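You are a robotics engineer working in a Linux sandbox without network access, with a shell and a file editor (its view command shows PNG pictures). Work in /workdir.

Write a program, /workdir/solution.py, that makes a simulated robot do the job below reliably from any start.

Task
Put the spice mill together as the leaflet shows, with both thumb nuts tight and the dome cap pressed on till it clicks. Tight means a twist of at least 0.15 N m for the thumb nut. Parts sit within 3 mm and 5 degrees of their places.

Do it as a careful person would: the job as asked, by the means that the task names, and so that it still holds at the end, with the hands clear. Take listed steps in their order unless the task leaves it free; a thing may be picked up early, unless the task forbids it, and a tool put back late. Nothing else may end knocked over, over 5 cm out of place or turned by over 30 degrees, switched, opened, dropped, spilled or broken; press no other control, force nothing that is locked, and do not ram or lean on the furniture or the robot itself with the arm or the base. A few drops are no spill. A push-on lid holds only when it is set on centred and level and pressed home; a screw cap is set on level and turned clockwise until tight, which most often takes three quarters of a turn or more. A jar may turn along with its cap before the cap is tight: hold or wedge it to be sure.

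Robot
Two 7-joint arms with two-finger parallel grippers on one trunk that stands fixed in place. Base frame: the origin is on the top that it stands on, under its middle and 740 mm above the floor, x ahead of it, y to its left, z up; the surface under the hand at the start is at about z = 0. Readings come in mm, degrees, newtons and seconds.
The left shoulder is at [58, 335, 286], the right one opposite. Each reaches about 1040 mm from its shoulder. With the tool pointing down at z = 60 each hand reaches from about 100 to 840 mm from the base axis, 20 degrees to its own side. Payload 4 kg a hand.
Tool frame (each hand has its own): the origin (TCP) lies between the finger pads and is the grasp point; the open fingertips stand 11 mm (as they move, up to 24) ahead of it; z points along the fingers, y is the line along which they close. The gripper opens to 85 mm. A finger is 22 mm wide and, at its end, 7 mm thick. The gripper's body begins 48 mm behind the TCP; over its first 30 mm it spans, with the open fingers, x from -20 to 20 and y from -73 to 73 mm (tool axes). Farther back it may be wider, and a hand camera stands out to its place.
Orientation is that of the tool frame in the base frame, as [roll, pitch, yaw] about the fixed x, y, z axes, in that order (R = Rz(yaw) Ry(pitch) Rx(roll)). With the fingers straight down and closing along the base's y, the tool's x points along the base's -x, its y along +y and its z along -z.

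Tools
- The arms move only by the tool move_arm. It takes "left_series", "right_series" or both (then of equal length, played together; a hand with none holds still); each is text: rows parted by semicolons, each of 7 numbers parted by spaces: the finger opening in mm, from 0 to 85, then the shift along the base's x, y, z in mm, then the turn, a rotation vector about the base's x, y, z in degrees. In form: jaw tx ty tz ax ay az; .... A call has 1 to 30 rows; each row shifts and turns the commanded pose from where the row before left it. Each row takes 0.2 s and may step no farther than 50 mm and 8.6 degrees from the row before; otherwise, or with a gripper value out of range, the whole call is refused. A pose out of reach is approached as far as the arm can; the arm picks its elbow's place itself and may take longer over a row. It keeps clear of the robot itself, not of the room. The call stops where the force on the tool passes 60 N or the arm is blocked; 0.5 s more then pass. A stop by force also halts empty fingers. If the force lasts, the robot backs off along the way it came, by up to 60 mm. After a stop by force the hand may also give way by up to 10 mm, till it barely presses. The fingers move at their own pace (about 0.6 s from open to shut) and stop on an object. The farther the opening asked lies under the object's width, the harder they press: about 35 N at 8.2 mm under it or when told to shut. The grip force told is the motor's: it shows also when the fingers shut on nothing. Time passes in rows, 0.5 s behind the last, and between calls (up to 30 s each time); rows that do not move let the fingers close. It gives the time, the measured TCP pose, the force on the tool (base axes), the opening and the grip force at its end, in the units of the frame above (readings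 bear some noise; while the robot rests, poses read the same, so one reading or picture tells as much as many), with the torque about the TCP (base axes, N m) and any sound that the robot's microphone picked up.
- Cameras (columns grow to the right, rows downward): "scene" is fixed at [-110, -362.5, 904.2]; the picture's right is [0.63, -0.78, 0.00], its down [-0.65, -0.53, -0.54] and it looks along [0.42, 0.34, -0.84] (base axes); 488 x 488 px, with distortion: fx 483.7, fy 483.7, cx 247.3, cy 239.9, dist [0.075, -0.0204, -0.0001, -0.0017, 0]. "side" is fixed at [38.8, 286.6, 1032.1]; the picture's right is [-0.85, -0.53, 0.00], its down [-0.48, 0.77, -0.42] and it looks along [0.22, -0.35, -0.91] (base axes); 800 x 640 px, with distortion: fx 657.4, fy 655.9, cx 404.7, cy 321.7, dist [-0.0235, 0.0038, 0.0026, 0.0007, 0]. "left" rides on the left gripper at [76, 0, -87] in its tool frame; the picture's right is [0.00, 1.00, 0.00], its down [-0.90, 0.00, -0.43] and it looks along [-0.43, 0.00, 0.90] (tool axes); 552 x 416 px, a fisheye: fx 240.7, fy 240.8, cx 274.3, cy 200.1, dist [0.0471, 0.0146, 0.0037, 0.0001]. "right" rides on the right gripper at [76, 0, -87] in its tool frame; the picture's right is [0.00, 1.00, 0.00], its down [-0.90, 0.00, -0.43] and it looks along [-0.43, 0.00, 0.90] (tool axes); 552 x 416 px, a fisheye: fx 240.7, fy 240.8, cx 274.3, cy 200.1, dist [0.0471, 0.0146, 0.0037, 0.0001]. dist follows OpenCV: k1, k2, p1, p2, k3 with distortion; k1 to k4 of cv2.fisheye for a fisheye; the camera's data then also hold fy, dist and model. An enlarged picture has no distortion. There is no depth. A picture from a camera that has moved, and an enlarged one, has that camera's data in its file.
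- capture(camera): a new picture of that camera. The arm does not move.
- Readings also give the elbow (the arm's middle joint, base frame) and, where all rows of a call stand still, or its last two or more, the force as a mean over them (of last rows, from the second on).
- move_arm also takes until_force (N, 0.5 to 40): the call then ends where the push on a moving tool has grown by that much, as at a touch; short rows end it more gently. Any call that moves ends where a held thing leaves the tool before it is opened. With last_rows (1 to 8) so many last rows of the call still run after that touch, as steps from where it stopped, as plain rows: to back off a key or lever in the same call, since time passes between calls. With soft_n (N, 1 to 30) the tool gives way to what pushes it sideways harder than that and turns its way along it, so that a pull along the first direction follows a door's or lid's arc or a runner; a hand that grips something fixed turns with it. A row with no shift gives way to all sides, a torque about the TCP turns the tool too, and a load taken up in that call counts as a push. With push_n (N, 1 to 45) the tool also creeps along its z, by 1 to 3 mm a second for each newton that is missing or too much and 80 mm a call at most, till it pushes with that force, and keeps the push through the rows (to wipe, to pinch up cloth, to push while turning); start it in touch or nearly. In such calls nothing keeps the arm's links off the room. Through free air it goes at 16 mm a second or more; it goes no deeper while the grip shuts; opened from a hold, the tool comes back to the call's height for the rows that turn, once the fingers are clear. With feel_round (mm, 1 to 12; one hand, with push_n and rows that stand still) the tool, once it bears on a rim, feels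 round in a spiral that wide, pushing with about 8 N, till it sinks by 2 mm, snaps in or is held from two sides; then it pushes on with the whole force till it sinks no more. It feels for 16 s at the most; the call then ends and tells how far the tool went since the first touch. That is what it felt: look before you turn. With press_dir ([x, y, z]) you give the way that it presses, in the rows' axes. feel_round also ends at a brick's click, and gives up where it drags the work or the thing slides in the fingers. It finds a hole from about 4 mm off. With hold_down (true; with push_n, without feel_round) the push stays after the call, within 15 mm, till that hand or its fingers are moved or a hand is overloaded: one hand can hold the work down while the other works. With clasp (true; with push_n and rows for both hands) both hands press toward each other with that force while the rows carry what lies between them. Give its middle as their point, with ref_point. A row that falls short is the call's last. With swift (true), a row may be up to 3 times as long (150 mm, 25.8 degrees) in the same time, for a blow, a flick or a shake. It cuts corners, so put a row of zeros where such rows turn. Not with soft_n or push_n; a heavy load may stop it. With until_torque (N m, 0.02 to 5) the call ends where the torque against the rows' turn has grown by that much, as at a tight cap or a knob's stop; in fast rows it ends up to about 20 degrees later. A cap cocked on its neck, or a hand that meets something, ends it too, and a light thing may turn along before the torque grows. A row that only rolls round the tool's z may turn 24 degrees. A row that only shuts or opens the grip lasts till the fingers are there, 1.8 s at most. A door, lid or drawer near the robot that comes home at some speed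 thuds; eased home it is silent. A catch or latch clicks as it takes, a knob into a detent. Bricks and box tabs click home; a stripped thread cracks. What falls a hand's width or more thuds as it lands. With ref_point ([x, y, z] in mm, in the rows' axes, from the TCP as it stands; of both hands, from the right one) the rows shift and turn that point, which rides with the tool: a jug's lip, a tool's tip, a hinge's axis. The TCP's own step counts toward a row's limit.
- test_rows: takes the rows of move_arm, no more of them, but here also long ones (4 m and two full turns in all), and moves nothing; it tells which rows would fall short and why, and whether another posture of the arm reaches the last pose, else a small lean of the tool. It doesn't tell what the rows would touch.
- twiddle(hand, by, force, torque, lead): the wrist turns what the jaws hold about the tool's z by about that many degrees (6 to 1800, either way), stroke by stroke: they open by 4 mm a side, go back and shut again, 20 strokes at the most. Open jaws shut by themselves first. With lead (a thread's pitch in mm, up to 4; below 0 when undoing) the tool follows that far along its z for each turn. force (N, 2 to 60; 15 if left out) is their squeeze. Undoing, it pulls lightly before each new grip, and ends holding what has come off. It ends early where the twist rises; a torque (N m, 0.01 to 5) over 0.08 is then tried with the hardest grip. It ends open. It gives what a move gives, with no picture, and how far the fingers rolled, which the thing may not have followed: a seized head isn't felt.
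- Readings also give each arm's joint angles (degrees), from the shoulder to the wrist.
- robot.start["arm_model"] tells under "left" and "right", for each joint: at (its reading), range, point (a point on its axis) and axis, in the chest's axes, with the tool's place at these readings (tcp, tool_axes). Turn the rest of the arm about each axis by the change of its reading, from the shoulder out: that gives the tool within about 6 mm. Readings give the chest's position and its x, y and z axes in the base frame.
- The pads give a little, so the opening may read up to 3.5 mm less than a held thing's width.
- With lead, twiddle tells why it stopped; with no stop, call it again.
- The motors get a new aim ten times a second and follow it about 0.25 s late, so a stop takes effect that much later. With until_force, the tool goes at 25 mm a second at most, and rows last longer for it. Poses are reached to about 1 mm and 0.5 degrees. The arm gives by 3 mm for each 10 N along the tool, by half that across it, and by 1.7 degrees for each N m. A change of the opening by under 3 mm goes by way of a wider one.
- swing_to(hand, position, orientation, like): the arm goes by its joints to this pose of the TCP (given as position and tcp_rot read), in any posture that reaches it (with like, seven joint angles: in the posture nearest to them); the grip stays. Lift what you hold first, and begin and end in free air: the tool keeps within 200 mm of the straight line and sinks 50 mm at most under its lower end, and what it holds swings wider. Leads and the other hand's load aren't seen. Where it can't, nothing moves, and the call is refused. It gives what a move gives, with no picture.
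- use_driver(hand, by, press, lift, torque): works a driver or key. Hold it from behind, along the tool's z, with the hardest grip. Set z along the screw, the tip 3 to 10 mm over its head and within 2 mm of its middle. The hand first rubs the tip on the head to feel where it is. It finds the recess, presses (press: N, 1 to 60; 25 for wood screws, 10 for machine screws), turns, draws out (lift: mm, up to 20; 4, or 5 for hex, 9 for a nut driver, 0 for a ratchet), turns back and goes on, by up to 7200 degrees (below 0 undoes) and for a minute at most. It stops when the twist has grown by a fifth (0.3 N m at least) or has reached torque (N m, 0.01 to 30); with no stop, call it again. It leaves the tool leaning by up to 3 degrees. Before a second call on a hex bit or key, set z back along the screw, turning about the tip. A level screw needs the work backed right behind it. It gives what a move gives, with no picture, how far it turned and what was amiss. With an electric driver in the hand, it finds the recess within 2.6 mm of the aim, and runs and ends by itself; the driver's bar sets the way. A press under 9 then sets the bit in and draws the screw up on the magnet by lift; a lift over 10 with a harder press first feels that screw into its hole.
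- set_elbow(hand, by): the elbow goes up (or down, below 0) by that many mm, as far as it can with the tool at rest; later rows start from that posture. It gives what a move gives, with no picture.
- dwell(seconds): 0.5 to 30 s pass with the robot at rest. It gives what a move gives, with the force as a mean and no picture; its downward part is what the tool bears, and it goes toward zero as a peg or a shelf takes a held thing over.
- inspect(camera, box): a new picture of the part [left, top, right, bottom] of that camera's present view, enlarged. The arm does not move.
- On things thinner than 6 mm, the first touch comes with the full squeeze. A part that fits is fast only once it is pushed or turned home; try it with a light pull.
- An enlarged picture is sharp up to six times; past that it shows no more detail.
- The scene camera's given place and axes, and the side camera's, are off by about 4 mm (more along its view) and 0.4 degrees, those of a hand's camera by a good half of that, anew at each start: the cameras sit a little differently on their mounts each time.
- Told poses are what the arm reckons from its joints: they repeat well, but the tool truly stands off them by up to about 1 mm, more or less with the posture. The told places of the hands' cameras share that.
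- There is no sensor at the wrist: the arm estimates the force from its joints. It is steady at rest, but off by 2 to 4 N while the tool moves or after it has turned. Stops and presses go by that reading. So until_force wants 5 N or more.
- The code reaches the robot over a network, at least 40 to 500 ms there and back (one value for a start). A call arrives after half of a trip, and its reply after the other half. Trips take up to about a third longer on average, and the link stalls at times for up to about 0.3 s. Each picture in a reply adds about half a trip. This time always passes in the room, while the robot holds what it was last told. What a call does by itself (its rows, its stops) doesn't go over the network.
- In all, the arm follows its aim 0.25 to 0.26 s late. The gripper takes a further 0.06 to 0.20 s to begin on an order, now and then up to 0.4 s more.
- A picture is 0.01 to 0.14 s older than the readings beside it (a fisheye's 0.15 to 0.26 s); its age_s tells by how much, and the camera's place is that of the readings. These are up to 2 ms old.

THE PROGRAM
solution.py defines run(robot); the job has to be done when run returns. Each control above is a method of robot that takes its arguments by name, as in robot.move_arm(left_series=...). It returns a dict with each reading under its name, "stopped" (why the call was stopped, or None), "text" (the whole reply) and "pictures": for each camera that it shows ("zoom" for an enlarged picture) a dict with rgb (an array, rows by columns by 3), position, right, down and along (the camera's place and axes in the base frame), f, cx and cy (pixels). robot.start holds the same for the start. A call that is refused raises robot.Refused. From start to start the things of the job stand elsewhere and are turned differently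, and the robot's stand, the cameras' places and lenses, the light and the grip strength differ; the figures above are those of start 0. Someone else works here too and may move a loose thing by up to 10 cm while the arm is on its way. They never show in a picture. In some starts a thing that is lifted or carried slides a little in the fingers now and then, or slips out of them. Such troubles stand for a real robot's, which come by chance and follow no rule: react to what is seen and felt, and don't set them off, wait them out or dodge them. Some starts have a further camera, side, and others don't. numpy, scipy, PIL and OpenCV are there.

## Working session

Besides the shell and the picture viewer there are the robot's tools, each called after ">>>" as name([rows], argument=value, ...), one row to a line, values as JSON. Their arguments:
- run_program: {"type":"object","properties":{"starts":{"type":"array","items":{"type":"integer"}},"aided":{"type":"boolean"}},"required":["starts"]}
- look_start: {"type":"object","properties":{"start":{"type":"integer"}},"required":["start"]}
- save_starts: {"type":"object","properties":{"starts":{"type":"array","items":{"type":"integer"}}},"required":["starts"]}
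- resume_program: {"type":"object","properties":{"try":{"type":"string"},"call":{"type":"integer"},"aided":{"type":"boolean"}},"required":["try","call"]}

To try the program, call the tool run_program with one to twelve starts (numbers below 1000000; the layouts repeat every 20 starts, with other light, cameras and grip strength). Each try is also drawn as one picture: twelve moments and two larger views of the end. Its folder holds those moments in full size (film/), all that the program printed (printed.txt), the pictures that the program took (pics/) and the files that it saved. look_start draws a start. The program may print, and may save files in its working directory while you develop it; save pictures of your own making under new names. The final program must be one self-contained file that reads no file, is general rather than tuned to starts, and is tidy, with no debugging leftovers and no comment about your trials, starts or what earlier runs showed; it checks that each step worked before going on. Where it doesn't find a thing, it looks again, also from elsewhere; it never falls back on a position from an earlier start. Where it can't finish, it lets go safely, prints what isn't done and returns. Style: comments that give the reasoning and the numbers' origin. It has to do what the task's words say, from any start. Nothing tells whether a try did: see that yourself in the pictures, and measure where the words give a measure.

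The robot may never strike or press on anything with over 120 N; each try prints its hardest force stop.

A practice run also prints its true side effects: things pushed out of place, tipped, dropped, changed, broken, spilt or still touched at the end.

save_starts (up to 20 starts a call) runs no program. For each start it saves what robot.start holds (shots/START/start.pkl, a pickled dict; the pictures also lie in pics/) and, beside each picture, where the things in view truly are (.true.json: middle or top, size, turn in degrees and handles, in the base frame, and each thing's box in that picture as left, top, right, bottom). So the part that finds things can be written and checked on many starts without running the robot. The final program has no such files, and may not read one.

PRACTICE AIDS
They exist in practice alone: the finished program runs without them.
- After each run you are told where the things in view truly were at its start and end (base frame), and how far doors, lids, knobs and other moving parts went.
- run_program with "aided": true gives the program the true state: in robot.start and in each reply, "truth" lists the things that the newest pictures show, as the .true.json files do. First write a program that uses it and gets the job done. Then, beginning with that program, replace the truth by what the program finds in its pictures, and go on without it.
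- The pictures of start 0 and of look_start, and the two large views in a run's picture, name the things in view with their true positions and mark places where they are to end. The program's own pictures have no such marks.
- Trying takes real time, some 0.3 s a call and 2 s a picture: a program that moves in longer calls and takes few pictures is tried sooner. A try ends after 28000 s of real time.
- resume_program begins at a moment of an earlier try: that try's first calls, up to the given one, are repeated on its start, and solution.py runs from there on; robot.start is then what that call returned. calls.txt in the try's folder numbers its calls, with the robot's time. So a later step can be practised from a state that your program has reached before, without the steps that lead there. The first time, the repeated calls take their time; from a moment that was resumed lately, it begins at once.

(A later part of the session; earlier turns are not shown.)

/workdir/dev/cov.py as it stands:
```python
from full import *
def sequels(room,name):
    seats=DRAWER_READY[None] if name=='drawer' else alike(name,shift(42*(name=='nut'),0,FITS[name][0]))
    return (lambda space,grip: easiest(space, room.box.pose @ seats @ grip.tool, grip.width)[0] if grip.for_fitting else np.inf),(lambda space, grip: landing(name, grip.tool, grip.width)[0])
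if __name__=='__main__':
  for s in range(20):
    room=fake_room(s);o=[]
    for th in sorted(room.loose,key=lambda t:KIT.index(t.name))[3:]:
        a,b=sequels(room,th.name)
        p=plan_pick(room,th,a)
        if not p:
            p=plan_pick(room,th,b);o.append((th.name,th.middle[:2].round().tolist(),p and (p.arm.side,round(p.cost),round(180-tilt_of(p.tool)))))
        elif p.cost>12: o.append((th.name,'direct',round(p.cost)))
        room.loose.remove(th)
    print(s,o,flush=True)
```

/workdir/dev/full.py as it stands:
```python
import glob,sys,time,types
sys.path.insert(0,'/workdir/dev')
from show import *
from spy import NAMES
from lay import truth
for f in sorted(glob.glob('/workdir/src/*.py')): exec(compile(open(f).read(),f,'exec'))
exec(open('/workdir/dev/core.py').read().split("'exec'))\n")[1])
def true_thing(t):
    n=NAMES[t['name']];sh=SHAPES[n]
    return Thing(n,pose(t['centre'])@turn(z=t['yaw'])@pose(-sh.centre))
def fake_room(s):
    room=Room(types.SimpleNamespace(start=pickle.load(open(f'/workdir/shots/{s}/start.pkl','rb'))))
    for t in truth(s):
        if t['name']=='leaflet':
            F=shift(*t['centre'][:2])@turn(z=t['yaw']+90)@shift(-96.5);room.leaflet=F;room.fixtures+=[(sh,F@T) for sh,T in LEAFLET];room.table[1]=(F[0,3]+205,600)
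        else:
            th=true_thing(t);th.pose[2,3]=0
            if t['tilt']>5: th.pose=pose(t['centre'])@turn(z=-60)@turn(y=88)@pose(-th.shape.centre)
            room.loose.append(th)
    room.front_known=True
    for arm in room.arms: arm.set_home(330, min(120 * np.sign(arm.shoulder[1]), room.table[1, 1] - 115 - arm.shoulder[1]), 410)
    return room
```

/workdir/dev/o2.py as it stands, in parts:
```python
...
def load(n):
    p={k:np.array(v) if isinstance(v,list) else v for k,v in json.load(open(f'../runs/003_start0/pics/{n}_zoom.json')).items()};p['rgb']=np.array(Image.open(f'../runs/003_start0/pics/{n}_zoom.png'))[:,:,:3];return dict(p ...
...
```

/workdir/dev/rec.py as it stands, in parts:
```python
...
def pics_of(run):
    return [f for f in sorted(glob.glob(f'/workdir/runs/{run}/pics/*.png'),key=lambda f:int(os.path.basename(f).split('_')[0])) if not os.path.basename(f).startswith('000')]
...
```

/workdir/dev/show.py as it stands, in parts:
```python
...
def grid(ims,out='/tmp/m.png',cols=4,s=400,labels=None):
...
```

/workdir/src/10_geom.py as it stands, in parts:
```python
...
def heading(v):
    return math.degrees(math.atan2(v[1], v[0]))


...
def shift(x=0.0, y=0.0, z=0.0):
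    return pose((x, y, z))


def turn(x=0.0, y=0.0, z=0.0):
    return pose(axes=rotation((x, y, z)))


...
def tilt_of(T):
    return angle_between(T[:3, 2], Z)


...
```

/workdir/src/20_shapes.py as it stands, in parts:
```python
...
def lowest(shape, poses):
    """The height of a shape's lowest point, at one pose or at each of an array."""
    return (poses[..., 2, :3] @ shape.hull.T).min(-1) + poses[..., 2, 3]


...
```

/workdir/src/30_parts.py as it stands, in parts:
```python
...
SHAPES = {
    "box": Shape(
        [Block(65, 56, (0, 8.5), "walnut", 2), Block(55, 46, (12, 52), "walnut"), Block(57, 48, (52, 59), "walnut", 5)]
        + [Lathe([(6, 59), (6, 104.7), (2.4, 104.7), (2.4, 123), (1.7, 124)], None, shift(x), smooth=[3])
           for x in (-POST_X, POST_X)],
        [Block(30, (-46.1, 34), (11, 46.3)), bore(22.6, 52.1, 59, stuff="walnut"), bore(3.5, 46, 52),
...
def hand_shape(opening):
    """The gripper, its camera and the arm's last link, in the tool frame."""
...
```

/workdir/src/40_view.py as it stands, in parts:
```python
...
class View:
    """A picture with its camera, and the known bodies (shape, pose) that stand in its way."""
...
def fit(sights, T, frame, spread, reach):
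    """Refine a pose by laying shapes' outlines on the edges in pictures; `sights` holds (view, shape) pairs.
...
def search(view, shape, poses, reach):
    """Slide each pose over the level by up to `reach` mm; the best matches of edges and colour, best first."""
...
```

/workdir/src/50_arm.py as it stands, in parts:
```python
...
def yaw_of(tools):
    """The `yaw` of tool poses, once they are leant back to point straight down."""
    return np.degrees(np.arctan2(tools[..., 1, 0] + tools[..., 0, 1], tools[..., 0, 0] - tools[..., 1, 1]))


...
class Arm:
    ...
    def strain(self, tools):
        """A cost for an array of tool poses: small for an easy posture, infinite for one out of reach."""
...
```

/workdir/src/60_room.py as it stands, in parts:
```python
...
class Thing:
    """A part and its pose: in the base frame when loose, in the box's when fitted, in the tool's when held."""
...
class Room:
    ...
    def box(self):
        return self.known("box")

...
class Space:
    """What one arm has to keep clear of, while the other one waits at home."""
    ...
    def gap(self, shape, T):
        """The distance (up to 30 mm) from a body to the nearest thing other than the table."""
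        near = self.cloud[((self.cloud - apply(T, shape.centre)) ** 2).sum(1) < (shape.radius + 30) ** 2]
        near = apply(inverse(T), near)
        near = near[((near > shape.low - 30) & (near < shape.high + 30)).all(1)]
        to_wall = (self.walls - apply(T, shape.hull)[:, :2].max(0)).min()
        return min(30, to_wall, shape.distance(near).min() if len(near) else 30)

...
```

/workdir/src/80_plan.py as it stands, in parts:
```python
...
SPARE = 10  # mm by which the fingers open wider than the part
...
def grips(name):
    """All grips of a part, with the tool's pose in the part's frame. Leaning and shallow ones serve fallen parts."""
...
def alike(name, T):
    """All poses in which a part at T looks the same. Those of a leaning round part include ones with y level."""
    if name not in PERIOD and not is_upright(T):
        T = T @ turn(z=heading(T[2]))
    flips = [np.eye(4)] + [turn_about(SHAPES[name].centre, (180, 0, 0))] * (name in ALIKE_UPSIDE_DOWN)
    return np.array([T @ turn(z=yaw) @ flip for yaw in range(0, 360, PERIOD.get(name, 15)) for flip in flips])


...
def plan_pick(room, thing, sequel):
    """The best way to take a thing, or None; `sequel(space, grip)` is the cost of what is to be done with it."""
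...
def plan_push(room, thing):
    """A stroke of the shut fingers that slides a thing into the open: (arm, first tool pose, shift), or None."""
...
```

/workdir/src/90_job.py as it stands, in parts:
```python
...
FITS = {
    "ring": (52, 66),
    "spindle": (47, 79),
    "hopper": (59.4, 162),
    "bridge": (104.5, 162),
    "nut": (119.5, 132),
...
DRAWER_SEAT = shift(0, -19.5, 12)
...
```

>>> run_program(starts=[47,141,262,383,404,525,646,759])

```text
start 47: the program ran to its end; ended at 1331 s after 395 calls; force stops 0; side effects: none; picture: runs/042_start47/film.png
truly, at the start (base frame, mm): wooden mill box middle [297.0, 27.0, 62.0], turned 8.0 degrees; little mill drawer middle [291.0, -133.0, 18.0], turned -88.0 degrees; grinding ring middle [117.0, 224.0, 10.0], turned -24.0 degrees; grinding spindle middle [242.0, 134.0, 54.0], turned 151.0 degrees; brass hopper middle [265.0, 252.0, 22.0], turned 76.0 degrees; bearing bridge middle [534.0, 270.0, 5.0], turned -156.0 degrees; steel collar middle [408.0, -71.0, 11.0], turned 77.0 degrees; mill crank middle [451.0, -146.0, 19.0], turned -121.0 degrees; thumb nut middle [431.0, -424.0, 7.0], turned 111.0 degrees; thumb nut middle [317.0, -235.0, 7.0], turned 154.0 degrees; dome cap middle [224.0, -229.0, 9.0], turned 95.0 degrees; spindle holder middle [390.0, 150.0, 8.0], turned -90.0 degrees; leaflet middle [608.0, -24.0, 133.0], turned -87.0 degrees
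truly, at the end (base frame, mm): wooden mill box middle [297.0, 26.0, 62.0], turned 8.0 degrees; little mill drawer middle [300.0, 7.0, 30.0], turned 8.0 degrees; grinding ring middle [298.0, 27.0, 62.0], turned 148.0 degrees; grinding spindle middle [298.0, 26.0, 100.0], turned 98.0 degrees; brass hopper middle [298.0, 28.0, 82.0], turned 53.0 degrees; bearing bridge middle [297.0, 27.0, 109.0], turned -172.0 degrees; steel collar middle [298.0, 26.0, 125.0], turned 79.0 degrees; mill crank middle [332.0, 32.0, 154.0], turned 8.0 degrees; thumb nut middle [339.0, 32.0, 121.0], turned 130.0 degrees; thumb nut middle [256.0, 21.0, 121.0], turned 140.0 degrees; dome cap middle [298.0, 26.0, 155.0], turned 168.0 degrees
Trying to put the drawer in: the drawer isn't where it was.
The mill is put together.

start 141: the program ran to its end; ended at 1183 s after 406 calls; force stops 0; side effects: none; picture: runs/042_start141/film.png
truly, at the start (base frame, mm): wooden mill box middle [166.0, -12.0, 62.0], turned -46.0 degrees; little mill drawer middle [332.0, -291.0, 18.0], turned -77.0 degrees; grinding ring middle [409.0, 12.0, 10.0], turned 98.0 degrees; grinding spindle middle [262.0, 284.0, 54.0], turned 47.0 degrees; brass hopper middle [431.0, 93.0, 22.0], turned 177.0 degrees; bearing bridge middle [416.0, 269.0, 5.0], turned -54.0 degrees; steel collar middle [383.0, -89.0, 11.0], turned -9.0 degrees; mill crank middle [197.0, -276.0, 19.0], turned -64.0 degrees; thumb nut middle [344.0, -40.0, 7.0], turned 152.0 degrees; thumb nut middle [27.0, -86.0, 7.0], turned -24.0 degrees; dome cap middle [315.0, -204.0, 9.0], turned -59.0 degrees; leaflet middle [579.0, -10.0, 133.0], turned -90.0 degrees; spindle holder middle [340.0, 150.0, 8.0],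 turned -90.0 degrees
truly, at the end (base frame, mm): wooden mill box middle [181.0, -11.0, 62.0], turned -38.0 degrees; little mill drawer middle [169.0, -26.0, 30.0], turned -38.0 degrees; grinding ring middle [181.0, -10.0, 62.0], turned 80.0 degrees; grinding spindle middle [180.0, -11.0, 100.0], turned 53.0 degrees; brass hopper middle [180.0, -10.0, 82.0], turned 144.0 degrees; bearing bridge middle [180.0, -10.0, 109.0], turned -39.0 degrees; steel collar middle [181.0, -11.0, 125.0], turned -27.0 degrees; mill crank middle [208.0, -32.0, 154.0], turned -37.0 degrees; thumb nut middle [148.0, 15.0, 121.0], turned 90.0 degrees; thumb nut middle [214.0, -37.0, 121.0], turned -44.0 degrees; dome cap middle [181.0, -12.0, 155.0], turned -27.0 degrees
The mill is put together.

start 262: the program ran to its end; ended at 1341 s after 473 calls; force stops 0; side effects: none; picture: runs/042_start262/film.png
truly, at the start (base frame, mm): wooden mill box middle [210.0, -109.0, 62.0], turned -88.0 degrees; little mill drawer middle [382.0, -91.0, 18.0], turned -44.0 degrees; grinding ring middle [337.0, 227.0, 10.0], turned -73.0 degrees; grinding spindle middle [456.0, 216.0, 54.0], turned -27.0 degrees; brass hopper middle [290.0, 338.0, 22.0], turned 91.0 degrees; bearing bridge middle [227.0, 40.0, 5.0], turned -54.0 degrees; steel collar middle [349.0, -185.0, 11.0], turned -47.0 degrees; mill crank middle [346.0, 60.0, 19.0], turned 131.0 degrees; thumb nut middle [97.0, -235.0, 7.0], turned 84.0 degrees; thumb nut middle [249.0, -278.0, 7.0], turned 82.0 degrees; dome cap middle [179.0, -284.0, 9.0], turned -179.0 degrees; leaflet middle [629.0, -10.0, 133.0], turned -90.0 degrees; spindle holder middle [390.0, 150.0, 8.0], turned -90.0 degrees
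truly, at the end (base frame, mm): wooden mill box middle [210.0, -109.0, 62.0], turned -89.0 degrees; little mill drawer middle [191.0, -108.0, 30.0], turned -89.0 degrees; grinding ring middle [210.0, -108.0, 62.0], turned -122.0 degrees; grinding spindle middle [210.0, -109.0, 100.0], turned -89.0 degrees; brass hopper middle [210.0, -109.0, 82.0], turned 110.0 degrees; bearing bridge middle [210.0, -108.0, 109.0], turned -89.0 degrees; steel collar middle [210.0, -109.0, 125.0], turned -60.0 degrees; mill crank middle [211.0, -143.0, 154.0], turned -89.0 degrees; thumb nut middle [211.0, -151.0, 121.0], turned 72.0 degrees; thumb nut middle [210.0, -67.0, 121.0], turned 39.0 degrees; dome cap middle [210.0, -109.0, 155.0], turned 64.0 degrees
Trying to fit the hopper: the hopper isn't where it was.
Trying to fit the hopper: the hopper slipped out of the fingers.
Trying to put the second thumb nut on: the nut slipped out of the fingers.
Trying to put the dome cap on: the cap slipped out of the fingers.
The mill is put together.

start 383: the program ran to its end; ended at 1259 s after 437 calls; force stops 0; side effects: none; picture: runs/042_start383/film.png
truly, at the start (base frame, mm): wooden mill box middle [228.0, 67.0, 62.0], turned 109.0 degrees; little mill drawer middle [78.0, 156.0, 18.0], turned 18.0 degrees; grinding ring middle [91.0, -40.0, 10.0], turned -40.0 degrees; grinding spindle middle [260.0, -58.0, 54.0], turned -106.0 degrees; brass hopper middle [153.0, 269.0, 22.0], turned -96.0 degrees; bearing bridge middle [389.0, 347.0, 5.0], turned 100.0 degrees; steel collar middle [337.0, -112.0, 11.0], turned -38.0 degrees; mill crank middle [278.0, -171.0, 19.0], turned 29.0 degrees; thumb nut middle [196.0, -297.0, 7.0], turned -136.0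 degrees; thumb nut middle [298.0, -276.0, 7.0], turned 85.0 degrees; dome cap middle [428.0, -207.0, 9.0], turned -68.0 degrees; leaflet middle [529.0, 90.0, 133.0], turned -90.0 degrees; spindle holder middle [290.0, 250.0, 8.0], turned -90.0 degrees
truly, at the end (base frame, mm): wooden mill box middle [227.0, 67.0, 62.0], turned 110.0 degrees; little mill drawer middle [245.0, 74.0, 30.0], turned 110.0 degrees; grinding ring middle [227.0, 67.0, 62.0], turned -70.0 degrees; grinding spindle middle [228.0, 67.0, 100.0], turned -68.0 degrees; brass hopper middle [228.0, 66.0, 82.0], turned -6.0 degrees; bearing bridge middle [228.0, 66.0, 109.0], turned 109.0 degrees; steel collar middle [228.0, 67.0, 125.0], turned -3.0 degrees; mill crank middle [215.0, 99.0, 154.0], turned 112.0 degrees; thumb nut middle [213.0, 106.0, 121.0], turned -148.0 degrees; thumb nut middle [241.0, 27.0, 121.0], turned 76.0 degrees; dome cap middle [228.0, 67.0, 155.0], turned 27.0 degrees
The mill is put together.

start 404: the program ran to its end; ended at 1421 s after 415 calls; force stops 0; side effects: none; picture: runs/042_start404/film.png
truly, at the start (base frame, mm): wooden mill box middle [335.0, -1.0, 62.0], turned -86.0 degrees; little mill drawer middle [198.0, -143.0, 18.0], turned 133.0 degrees; grinding ring middle [393.0, 228.0, 10.0], turned 175.0 degrees; grinding spindle middle [286.0, 104.0, 15.0], turned -178.0 degrees; brass hopper middle [121.0, 48.0, 22.0], turned -7.0 degrees; bearing bridge middle [359.0, 280.0, 5.0], turned -178.0 degrees; steel collar middle [194.0, -15.0, 11.0], turned 29.0 degrees; mill crank middle [363.0, -176.0, 19.0], turned 24.0 degrees; thumb nut middle [437.0, -29.0, 7.0], turned 94.0 degrees; thumb nut middle [235.0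, -325.0, 7.0], turned 18.0 degrees; dome cap middle [375.0, -123.0, 9.0], turned 180.0 degrees; spindle holder middle [262.0, 190.0, 8.0], turned -86.0 degrees; leaflet middle [579.0, -10.0, 133.0], turned -90.0 degrees
truly, at the end (base frame, mm): wooden mill box middle [380.0, -13.0, 62.0], turned -75.0 degrees; little mill drawer middle [361.0, -18.0, 30.0], turned -75.0 degrees; grinding ring middle [380.0, -13.0, 62.0], turned -180.0 degrees; grinding spindle middle [379.0, -13.0, 100.0], turned 28.0 degrees; brass hopper middle [380.0, -13.0, 82.0], turned 3.0 degrees; bearing bridge middle [380.0, -12.0, 110.0], turned 105.0 degrees; steel collar middle [193.0, -14.0, 11.0], turned 29.0 degrees; mill crank middle [363.0, -176.0, 19.0], turned 24.0 degrees; thumb nut middle [453.0, -26.0, 7.0], turned 82.0 degrees; thumb nut middle [369.0, 28.0, 121.0], turned 16.0 degrees; dome cap middle [375.0, -123.0, 9.0], turned 180.0 degrees
Trying to put the drawer in: the box isn't where it was.
Trying to fit the grinding ring: the ring slipped out of the fingers.
Trying to fit the spindle: the spindle was in the fingers' way.
Trying to put the first thumb nut on: the nut couldn't be gripped where it lay.
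Trying to put the second thumb nut on: the nut couldn't be gripped where it lay.
Trying to put the second thumb nut on: the nut couldn't be gripped where it lay.
Trying to put the second thumb nut on: the nut couldn't be gripped where it lay.
Trying to put the second thumb nut on: the nut couldn't be gripped where it lay.
Trying to put the second thumb nut on: the nut couldn't be gripped where it lay.
Trying to put the second thumb nut on: the nut couldn't be gripped where it lay.
Trying to put the second thumb nut on: the nut couldn't be gripped where it lay.
Trying to put the second thumb nut on: the nut couldn't be gripped where it lay.
Trying to put the second thumb nut on: the nut couldn't be gripped where it lay.
Trying to put the second thumb nut on: the nut couldn't be gripped where it lay.
Not done: put the second thumb nut on, tighten the second thumb nut, fit the collar, fit the crank, put the dome cap on, press the dome cap home

start 525: the program ran to its end; ended at 1267 s after 400 calls; force stops 0; side effects: none; picture: runs/042_start525/film.png
truly, at the start (base frame, mm): wooden mill box middle [192.0, 103.0, 62.0], turned -15.0 degrees; little mill drawer middle [434.0, -253.0, 18.0], turned -68.0 degrees; grinding ring middle [256.0, 258.0, 10.0], turned 179.0 degrees; grinding spindle middle [479.0, 485.0, 54.0], turned 126.0 degrees; brass hopper middle [279.0, 334.0, 22.0], turned -18.0 degrees; bearing bridge middle [313.0, 454.0, 5.0], turned -179.0 degrees; steel collar middle [439.0, -35.0, 11.0], turned -101.0 degrees; mill crank middle [396.0, 120.0, 19.0], turned 172.0 degrees; thumb nut middle [386.0, -174.0, 7.0], turned 172.0 degrees; thumb nut middle [337.0, 44.0, 7.0], turned 69.0 degrees; dome cap middle [149.0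, -208.0, 9.0], turned 2.0 degrees; spindle holder middle [390.0, 250.0, 8.0], turned -90.0 degrees; leaflet middle [620.0, 12.0, 133.0], turned -89.0 degrees
truly, at the end (base frame, mm): wooden mill box middle [193.0, 106.0, 62.0], turned -14.0 degrees; little mill drawer middle [189.0, 87.0, 30.0], turned -14.0 degrees; grinding ring middle [194.0, 106.0, 62.0], turned 129.0 degrees; grinding spindle middle [193.0, 106.0, 100.0], turned 76.0 degrees; brass hopper middle [194.0, 107.0, 82.0], turned -45.0 degrees; bearing bridge middle [192.0, 106.0, 109.0], turned 167.0 degrees; steel collar middle [193.0, 106.0, 125.0], turned -115.0 degrees; mill crank middle [227.0, 98.0, 154.0], turned -14.0 degrees; thumb nut middle [234.0, 96.0, 121.0], turned 129.0 degrees; thumb nut middle [152.0, 116.0, 121.0], turned 15.0 degrees; dome cap middle [193.0, 106.0, 155.0], turned 73.0 degrees; spindle holder middle [390.0, 250.0, 8.0], turned -90.0 degrees
The mill is put together.

start 646: the program ran to its end; ended at 1312 s after 423 calls; force stops 0; side effects: none; picture: runs/042_start646/film.png
truly, at the start (base frame, mm): wooden mill box middle [365.0, -44.0, 62.0], turned 41.0 degrees; little mill drawer middle [362.0, -373.0, 18.0], turned 51.0 degrees; grinding ring middle [162.0, 314.0, 10.0], turned -170.0 degrees; grinding spindle middle [401.0, 84.0, 54.0], turned -116.0 degrees; brass hopper middle [403.0, 298.0, 22.0], turned 11.0 degrees; bearing bridge middle [540.0, 243.0, 5.0], turned -59.0 degrees; steel collar middle [114.0, -191.0, 11.0], turned 16.0 degrees; mill crank middle [155.0, 71.0, 19.0], turned 127.0 degrees; thumb nut middle [499.0, -314.0, 7.0], turned -11.0 degrees; thumb nut middle [162.0, -204.0, 7.0], turned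 -68.0 degrees; dome cap middle [326.0, -205.0, 9.0], turned -26.0 degrees; spindle holder middle [390.0, 150.0, 8.0], turned -90.0 degrees; leaflet middle [596.0, -44.0, 133.0], turned -92.0 degrees
truly, at the end (base frame, mm): wooden mill box middle [351.0, -43.0, 62.0], turned 32.0 degrees; little mill drawer middle [362.0, -60.0, 30.0], turned 32.0 degrees; grinding ring middle [350.0, -44.0, 62.0], turned 167.0 degrees; grinding spindle middle [351.0, -43.0, 100.0], turned -148.0 degrees; brass hopper middle [350.0, -44.0, 82.0], turned 2.0 degrees; bearing bridge middle [351.0, -44.0, 109.0], turned 32.0 degrees; steel collar middle [351.0, -43.0, 125.0], turned 70.0 degrees; mill crank middle [380.0, -25.0, 154.0], turned 32.0 degrees; thumb nut middle [315.0, -66.0, 121.0], turned -21.0 degrees; thumb nut middle [386.0, -21.0, 121.0], turned -60.0 degrees; dome cap middle [351.0, -43.0, 155.0], turned -34.0 degrees
Trying to put the drawer in: the drawer isn't where it was.
The mill is put together.

start 759: the program ran to its end; ended at 1183 s after 397 calls; force stops 0; side effects: none; picture: runs/042_start759/film.png
truly, at the start (base frame, mm): wooden mill box middle [365.0, 21.0, 62.0], turned -98.0 degrees; little mill drawer middle [373.0, -173.0, 18.0], turned -159.0 degrees; grinding ring middle [136.0, 12.0, 10.0], turned 141.0 degrees; grinding spindle middle [473.0, 112.0, 54.0], turned 152.0 degrees; brass hopper middle [271.0, 282.0, 22.0], turned -175.0 degrees; bearing bridge middle [461.0, 3.0, 5.0], turned 88.0 degrees; steel collar middle [220.0, -96.0, 11.0], turned -32.0 degrees; mill crank middle [221.0, 54.0, 19.0], turned -73.0 degrees; thumb nut middle [393.0, -311.0, 7.0], turned -152.0 degrees; thumb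 nut middle [209.0, -255.0, 7.0], turned 33.0 degrees; dome cap middle [190.0, -151.0, 9.0], turned 31.0 degrees; spindle holder middle [390.0, 150.0, 8.0], turned -90.0 degrees; leaflet middle [616.0, -49.0, 133.0], turned -88.0 degrees
truly, at the end (base frame, mm): wooden mill box middle [349.0, 21.0, 62.0], turned -147.0 degrees; little mill drawer middle [339.0, 38.0, 30.0], turned -147.0 degrees; grinding ring middle [349.0, 21.0, 62.0], turned 133.0 degrees; grinding spindle middle [349.0, 21.0, 100.0], turned 123.0 degrees; brass hopper middle [349.0, 22.0, 82.0], turned 153.0 degrees; bearing bridge middle [349.0, 21.0, 109.0], turned 33.0 degrees; steel collar middle [349.0, 21.0, 125.0], turned 57.0 degrees; mill crank middle [320.0, 2.0, 154.0], turned -147.0 degrees; thumb nut middle [384.0, 44.0, 121.0], turned -142.0 degrees; thumb nut middle [314.0, -2.0, 121.0], turned 55.0 degrees; dome cap middle [348.0, 21.0, 155.0], turned 130.0 degrees
The mill is put together.
```

View /workdir/runs/042_start404/film.png

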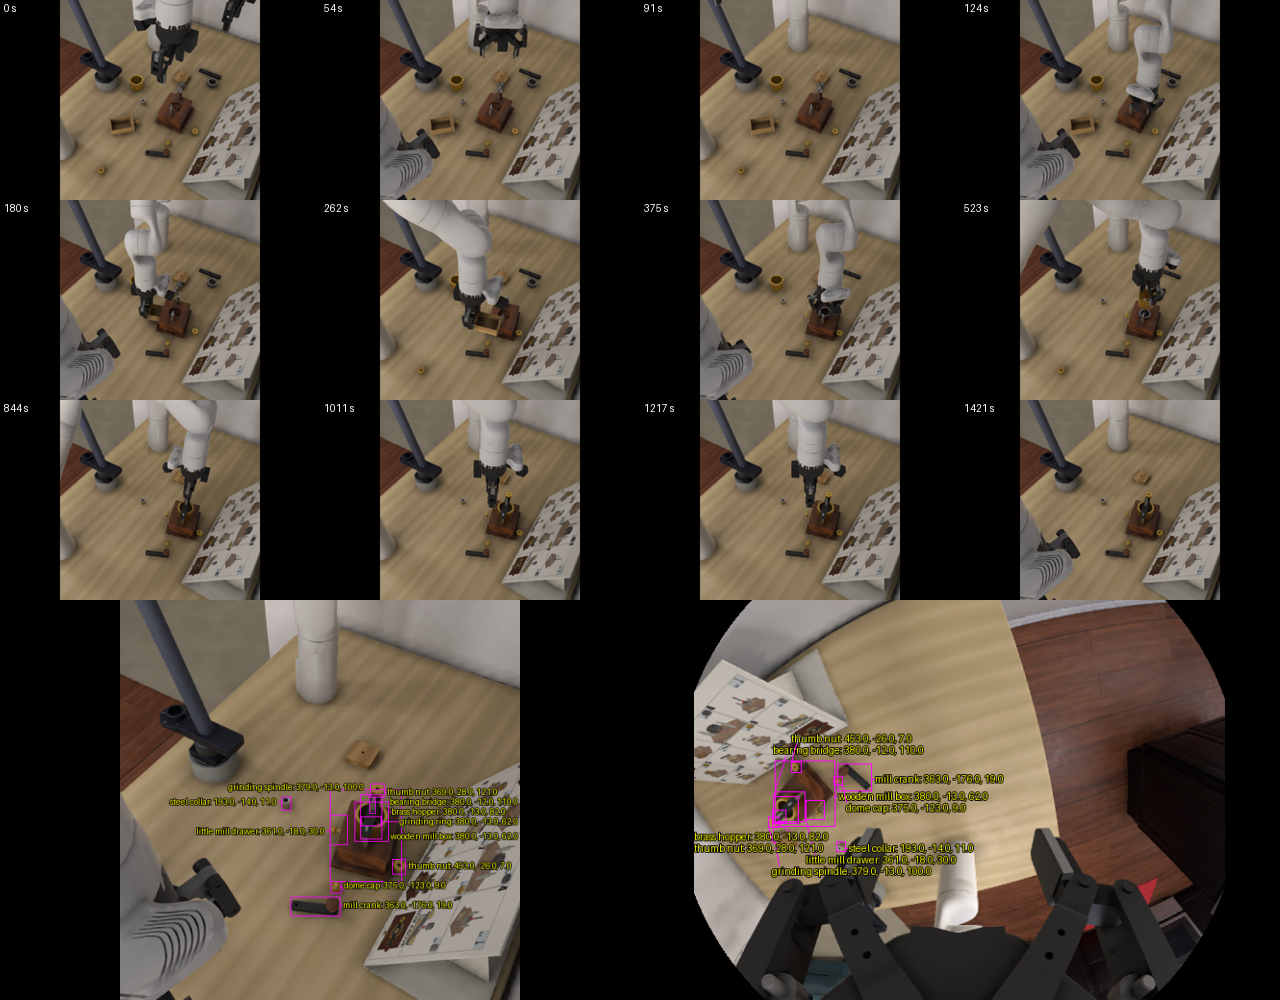

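```bash
cd /workdir/runs/042_start404; ls; tail -95 calls.txt | cut -c1-110 | awk '{print $1,$2,$3,$4,$5,$6}' | head -95 | paste - - | cut -c1-150; ls pics | tail -30 | tr '\n' ' '
```

```text
calls.txt
film
film.png
pics
printed.txt
solution.py
321 774.5 s move_arm  	322 776.6 s move_arm  
323 776.7 s inspect  	324 779.3 s move_arm  
325 844.1 s twiddle  	326 845.5 s move_arm  
327 847.0 s move_arm  	328 856.6 s swing_to  
329 862.9 s move_arm  	330 864.9 s move_arm  
331 865.0 s inspect  	332 867.6 s move_arm  
333 898.5 s twiddle  	334 904.7 s twiddle  
335 918.5 s twiddle  	336 920.0 s move_arm  
337 920.1 s inspect  	338 920.4 s inspect  
339 925.2 s move_arm  	340 925.3 s capture  
341 925.6 s inspect  	342 958.1 s move_arm  
343 958.2 s inspect  	344 958.5 s inspect  
345 962.6 s move_arm  	346 962.8 s inspect  
347 973.2 s move_arm  	348 973.4 s capture  
349 973.6 s inspect  	350 1010.6 s move_arm  
351 1010.8 s inspect  	352 1011.0 s inspect  
353 1015.2 s move_arm  	354 1015.3 s inspect  
355 1025.5 s move_arm  	356 1025.7 s capture  
357 1025.9 s inspect  	358 1062.8 s move_arm  
359 1063.0 s inspect  	360 1063.2 s inspect  
361 1067.4 s move_arm  	362 1067.5 s inspect  
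363 1077.8 s move_arm  	364 1078.0 s capture  
365 1078.2 s inspect  	366 1115.2 s move_arm  
367 1115.3 s inspect  	368 1115.6 s inspect  
369 1119.8 s move_arm  	370 1119.9 s inspect  
371 1131.4 s move_arm  	372 1131.5 s capture  
373 1131.8 s inspect  	374 1166.4 s move_arm  
375 1166.5 s inspect  	376 1166.8 s inspect  
377 1171.0 s move_arm  	378 1171.1 s inspect  
379 1181.0 s move_arm  	380 1181.1 s capture  
381 1181.3 s inspect  	382 1217.2 s move_arm  
383 1217.3 s inspect  	384 1217.6 s inspect  
385 1221.8 s move_arm  	386 1221.9 s inspect  
387 1231.9 s move_arm  	388 1232.0 s capture  
389 1232.2 s inspect  	390 1269.2 s move_arm  
391 1269.4 s inspect  	392 1269.6 s inspect  
393 1273.8 s move_arm  	394 1273.9 s inspect  
395 1283.8 s move_arm  	396 1283.9 s capture  
397 1284.2 s inspect  	398 1319.7 s move_arm  
399 1319.8 s inspect  	400 1320.1 s inspect  
401 1324.3 s move_arm  	402 1324.4 s inspect  
403 1334.7 s move_arm  	404 1334.8 s capture  
405 1335.0 s inspect  	406 1368.6 s move_arm  
407 1368.8 s inspect  	408 1369.0 s inspect  
409 1373.2 s move_arm  	410 1373.3 s inspect  
411 1383.5 s move_arm  	412 1383.7 s capture  
413 1383.9 s inspect  	414 1418.4 s move_arm  
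415 1420.6 s swing_to  	
443_zoom.json 443_zoom.png 444_zoom.json 444_zoom.png 446_zoom.json 446_zoom.png 449_right.json 449_right.png 450_zoom.json 450_zoom.png 452_zoom.json 452_zoom.png 453_zoom.json 453_zoom.png 455_zoom.json 455_zoom.png 457_right.json 457_right.png 458_zoom.json 458_zoom.png 461_zoom.json 461_zoom.png 462_zoom.json 462_zoom.png 464_zoom.json 464_zoom.png 466_right.json 466_right.png 467_zoom.json 467_zoom.png 
```

```bash
cd /workdir/dev; cat > t404.py <<'E'
from cov import *
def room404():
    room=fake_room(4);room.box.pose=shift(380,-13)@turn(z=-75)
    room.loose=[t for t in room.loose if t.name in('box','holder','collar','crank','cap')]
    room.fitted=[Thing('drawer',DRAWER_SEAT)]+[Thing(n,shift(z=FITS[n][0])) for n in('ring','spindle','hopper','bridge')]+[Thing('nut',shift(-42,0,114))]
    th=Thing('nut',shift(453.3,-26));room.loose.append(th);return room,th
if __name__=='__main__':
  room,th=room404()
  a,b=sequels(room,'nut');print(plan_pick(room,th,a),plan_pick(room,th,b))
  t=time.time();print(plan_push(room,th),time.time()-t)
  out=[]
  for arm in room.arms:
    sp=Space(room,arm,[th])
    for g in grips('nut'):
        for T in alike('nut',th.pose)@g.tool:
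            if abs(T[2,1])<.3 and lowest(hand_shape(g.width),T)>.9 and tilt_of(T)>125:
                gaps=[sp.gap(hand_shape(g.width+SPARE),shift(z=u)@T) for u in(0,12,35,60)]
                if min(gaps)>-2.5: out.append((round(min(gaps),1),arm.side,round(float(yaw_of(T))),round(180-tilt_of(T)),g.cost,np.round(gaps,1),float(arm.strain(T))))
  for o in sorted(out,key=first,reverse=True)[:25]: print(o)
E
python t404.py; grep -h "FINAL" ../runs/033_start4/log.txt | cut -c1-100; sed -n '40,110p' ../runs/042_start404/calls.txt | awk '{printf "%s:%s:%s ",$1,$2,substr($4,1,2)}'
```

```text
None Plan(cost=np.float64(13.112697786865866), arm=<full.Arm object at 0x7f4539014ad0>, grip=Grip(cost=np.int64(3), width=23, tool=array([[-0.98,  0.  , -0.17,  3.91],
       [ 0.  ,  1.  ,  0.  ,  0.  ],
       [ 0.17,  0.  , -0.98, 31.16],
       [ 0.  ,  0.  ,  0.  ,  1.  ]]), for_fitting=False), tool=array([[ -0.95,  -0.26,  -0.17, 457.07],
       [ -0.25,   0.97,  -0.04, -24.99],
       [  0.17,   0.  ,  -0.98,  31.16],
       [  0.  ,   0.  ,   0.  ,   1.  ]]))
None 10.51062536239624
(np.float64(0.9), 'left', -165, 10, np.int64(3), array([ 0.9,  5.7,  9.1, 12.5]), 3.288167577213571)
(np.float64(0.9), 'left', -165, 10, np.int64(6), array([ 0.9,  8.1, 13.4, 12.5]), 3.309983248694258)
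(np.float64(0.9), 'left', -165, 10, np.int64(6), array([ 0.9,  2.7,  4.5, 12.5]), 3.26687575242849)
(np.float64(0.9), 'right', -165, 10, np.int64(3), array([ 0.9,  5.7,  9.1, 12.5]), inf)
(np.float64(0.9), 'right', -165, 10, np.int64(6), array([ 0.9,  8.1, 13.4, 12.5]), inf)
(np.float64(0.9), 'right', -165, 10, np.int64(6), array([ 0.9,  2.7,  4.5, 12.5]), inf)
(np.float64(-0.4), 'left', -150, 10, np.int64(6), array([-0.4,  0.6,  8.2, 11.1]), 2.7510643151357876)
(np.float64(-0.4), 'right', -150, 10, np.int64(6), array([-0.4,  0.6,  8.2, 11.1]), inf)
(np.float64(-1.2), 'left', -150, 20, np.int64(6), array([-1.2,  0.8,  0.4, 12.5]), 5.024758798876183)
(np.float64(-1.2), 'right', -150, 20, np.int64(6), array([-1.2,  0.8,  0.4, 12.5]), inf)
(np.float64(-1.8), 'left', 180, 20, np.int64(6), array([-1.8,  0.9, -0.2, 13.3]), 6.316577236543197)
(np.float64(-1.8), 'right', 180, 20, np.int64(6), array([-1.8,  0.9, -0.2, 13.3]), 6.342172102500272)
(np.float64(-2.0), 'left', -165, 20, np.int64(3), array([-2. ,  0.8,  4.8, 11.8]), 5.626379441227273)
(np.float64(-2.0), 'left', -165, 20, np.int64(6), array([-2. ,  0.8,  4.8, 15.3]), 5.6348203108319295)
(np.float64(-2.0), 'right', -165, 20, np.int64(3), array([-2. ,  0.8,  4.8, 11.8]), inf)
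(np.float64(-2.0), 'right', -165, 20, np.int64(6), array([-2. ,  0.8,  4.8, 15.3]), inf)
(np.float64(-2.5), 'left', -165, 10, np.int64(0), array([-2.5,  5.7,  9.1,  9. ]), 3.284922811779619)
(np.float64(-2.5), 'left', -165, 10, np.int64(3), array([-2.5,  8. , 13.2, 11.4]), 3.306622904482631)
(np.float64(-2.5), 'left', -150, 10, np.int64(3), array([-2.5, -1.3,  8.2,  7.7]), 2.748313706583621)
(np.float64(-2.5), 'left', -165, 10, np.int64(3), array([-2.5,  0.7,  4.5,  9. ]), 3.263737622087745)
(np.float64(-2.5), 'right', -165, 10, np.int64(0), array([-2.5,  5.7,  9.1,  9. ]), inf)
(np.float64(-2.5), 'right', -165, 10, np.int64(3), array([-2.5,  8. , 13.2, 11.4]), inf)
(np.float64(-2.5), 'right', -150, 10, np.int64(3), array([-2.5, -1.3,  8.2,  7.7]), inf)
(np.float64(-2.5), 'right', -165, 10, np.int64(3), array([-2.5,  0.7,  4.5,  9. ]), inf)
FINAL [('drawer', [0, -20, 30], 0, 0), ('ring', [0, 0, 62], -125, 0), ('spindle', [0, 0, 100], 89, 1
40:68.0:ca 41:68.3:in 42:71.0:in 43:74.7:mo 44:74.8:ca 45:75.0:in 46:78.6:mo 47:80.2:sw 48:83.5:mo 49:83.6:ca 50:83.8:in 51:91.0:mo 52:95.0:mo 53:95.1:in 54:104.2:mo 55:109.5:mo 56:111.2:mo 57:111.3:in 58:115.9:mo 59:116.0:in 60:117.1:mo 61:122.3:mo 62:123.6:mo 63:125.4:mo 64:127.1:mo 65:129.7:mo 66:134.0:mo 67:134.1:in 68:141.4:mo 69:141.5:in 70:145.9:mo 71:146.1:in 72:147.4:mo 73:150.0:mo 74:152.0:mo 75:153.4:mo 76:158.9:mo 77:159.1:in 78:159.6:in 79:162.3:mo 80:165.5:mo 81:165.7:in 82:168.5:mo 83:169.8:mo 84:171.0:mo 85:173.0:mo 86:174.2:mo 87:176.4:mo 88:176.6:in 89:179.8:mo 90:179.9:in 91:182.3:mo 92:184.5:mo 93:185.8:mo 94:187.0:mo 95:188.5:mo 96:189.9:mo 97:192.2:mo 98:192.3:in 99:195.5:mo 100:195.6:in 101:198.4:mo 102:202.4:mo 103:205.9:mo 104:213.3:mo 105:215.3:mo 106:216.6:mo 107:218.8:mo 108:223.2:mo 109:223.3:in 110:229.2:mo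 
```

```bash
cd /workdir/dev; sed -n '110,150p' ../runs/042_start404/calls.txt | awk '{printf "%s:%s:%s ",$1,$2,substr($4,1,2)}'; echo; cat > t9.py <<'E'
from rec import *
run='042_start404';P=pics_of(run)
calls=[l.split() for l in open(f'/workdir/runs/{run}/calls.txt') if re.search('inspect|capture',l)]
T=shift(335,-1)@turn(z=-86);ims=[];lab=[]
for c,f in zip(calls,P):
    n=int(c[0])
    if 44<n<150 and 'zoom' in f:
        d=json.load(open(f[:-3]+'json'));d['rgb']=cv2.imread(f)[:,:,::-1]
        v=View(d,None,[],np.float32([5,0.2,-0.3]))
        best=max((fit([(v,SHAPES['box'])],shift(dx,dy)@T@turn(z=a),T,[9,9,0,0,0,9],5) for dx in(0,10,20) for dy in(0,-10) for a in (0,7)),key=second)
        if best[1]>0.45: T=best[0]
        print(n,c[1],np.round(v.eye),np.round(best[0][:2,3],1),round(heading(best[0][:3,0]),1),round(best[1],2))
        if n in(53,57,67,71,88,90,98,100,109): ims.append(d['rgb']);lab.append(n)
grid(ims[:8],s=400,labels=lab,cols=4)
E
python t9.py
```

```text
110:229.2:mo 111:231.0:sw 112:234.3:mo 113:234.5:ca 114:234.7:in 115:239.5:mo 116:243.2:mo 117:243.4:in 118:247.7:mo 119:247.9:in 120:249.2:mo 121:251.8:mo 122:253.6:mo 123:255.0:mo 124:262.2:mo 125:262.4:in 126:262.9:in 127:265.6:mo 128:268.8:mo 129:268.9:in 130:271.8:mo 131:273.6:mo 132:274.8:mo 133:276.8:mo 134:278.0:mo 135:280.2:mo 136:280.4:in 137:283.4:mo 138:283.5:in 139:286.7:mo 140:286.8:in 141:288.2:mo 142:290.0:mo 143:293.6:mo 144:293.7:in 145:300.0:mo 146:300.1:in 147:304.2:mo 148:306.8:mo 149:307.0:in 150:307.2:in 
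45 75.0 [406. 279. 406.] [334.8  -3.2] -85.8 0.8
50 83.8 [ 406. -280.  407.] [334.8  -3.2] -85.8 0.0
53 95.1 [170.  62. 317.] [333.5  -4. ] -85.8 0.64
57 111.3 [332.  -2. 263.] [333.4  -2.4] -85.8 0.96
59 116.0 [374. -74. 248.] [333.   -1.9] -85.7 0.78
67 134.1 [332. -31. 265.] [330.8  -9.4] -79.4 0.12
69 141.5 [ 195. -141.  220.] [333.   -1.9] -85.7 0.0
71 146.1 [ 164. -175.  157.] [333.   -1.9] -85.7 0.0
77 159.1 [ 369. -132.  266.] [332.  -13.3] -81.7 0.32
78 159.6 [ 369. -132.  266.] [338.1 -12.9] -73.1 0.35
81 165.7 [270. -47. 142.] [332.   -1.4] -82.6 0.41
88 176.6 [286. -41. 138.] [330.8 -10.9] -80.0 0.38
90 179.9 [317. -31. 138.] [341.5 -10. ] -75.3 0.31
98 192.3 [298. -35. 142.] [343.3  -9.1] -78.2 0.43
100 195.6 [329. -27. 142.] [343.4 -12.3] -87.5 0.21
109 223.3 [386. -88. 428.] [343.3 -15.3] -87.1 0.2
114 234.7 [ 486. -269.  407.] [333.   -1.9] -85.7 0.0
117 243.4 [ 407. -263.  214.] [333.   -1.9] -85.7 0.0
119 247.9 [ 443. -300.  156.] [333.   -1.9] -85.7 0.0
125 262.4 [ 403. -123.  260.] [344.2 -13.3] -77.8 0.33
126 262.9 [ 403. -123.  260.] [351.6 -12.1] -75.2 0.32
129 268.9 [317. -32. 140.] [333.1  -2. ] -90.5 0.25
136 280.4 [336. -27. 137.] [332.8 -13. ] -78.1 0.23
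138 283.5 [362. -20. 137.] [331.6 -10.4] -78.8 0.28
140 286.8 [392. -12. 137.] [343.  -11.9] -87.1 0.34
144 293.7 [376. -16. 260.] [331.6 -12.6] -75.9 0.16
146 300.1 [348. -23. 136.] [343.4 -12. ] -85.5 0.19
149 307.0 [348. -22. 207.] [332.1 -11.2] -78.6 0.12
```

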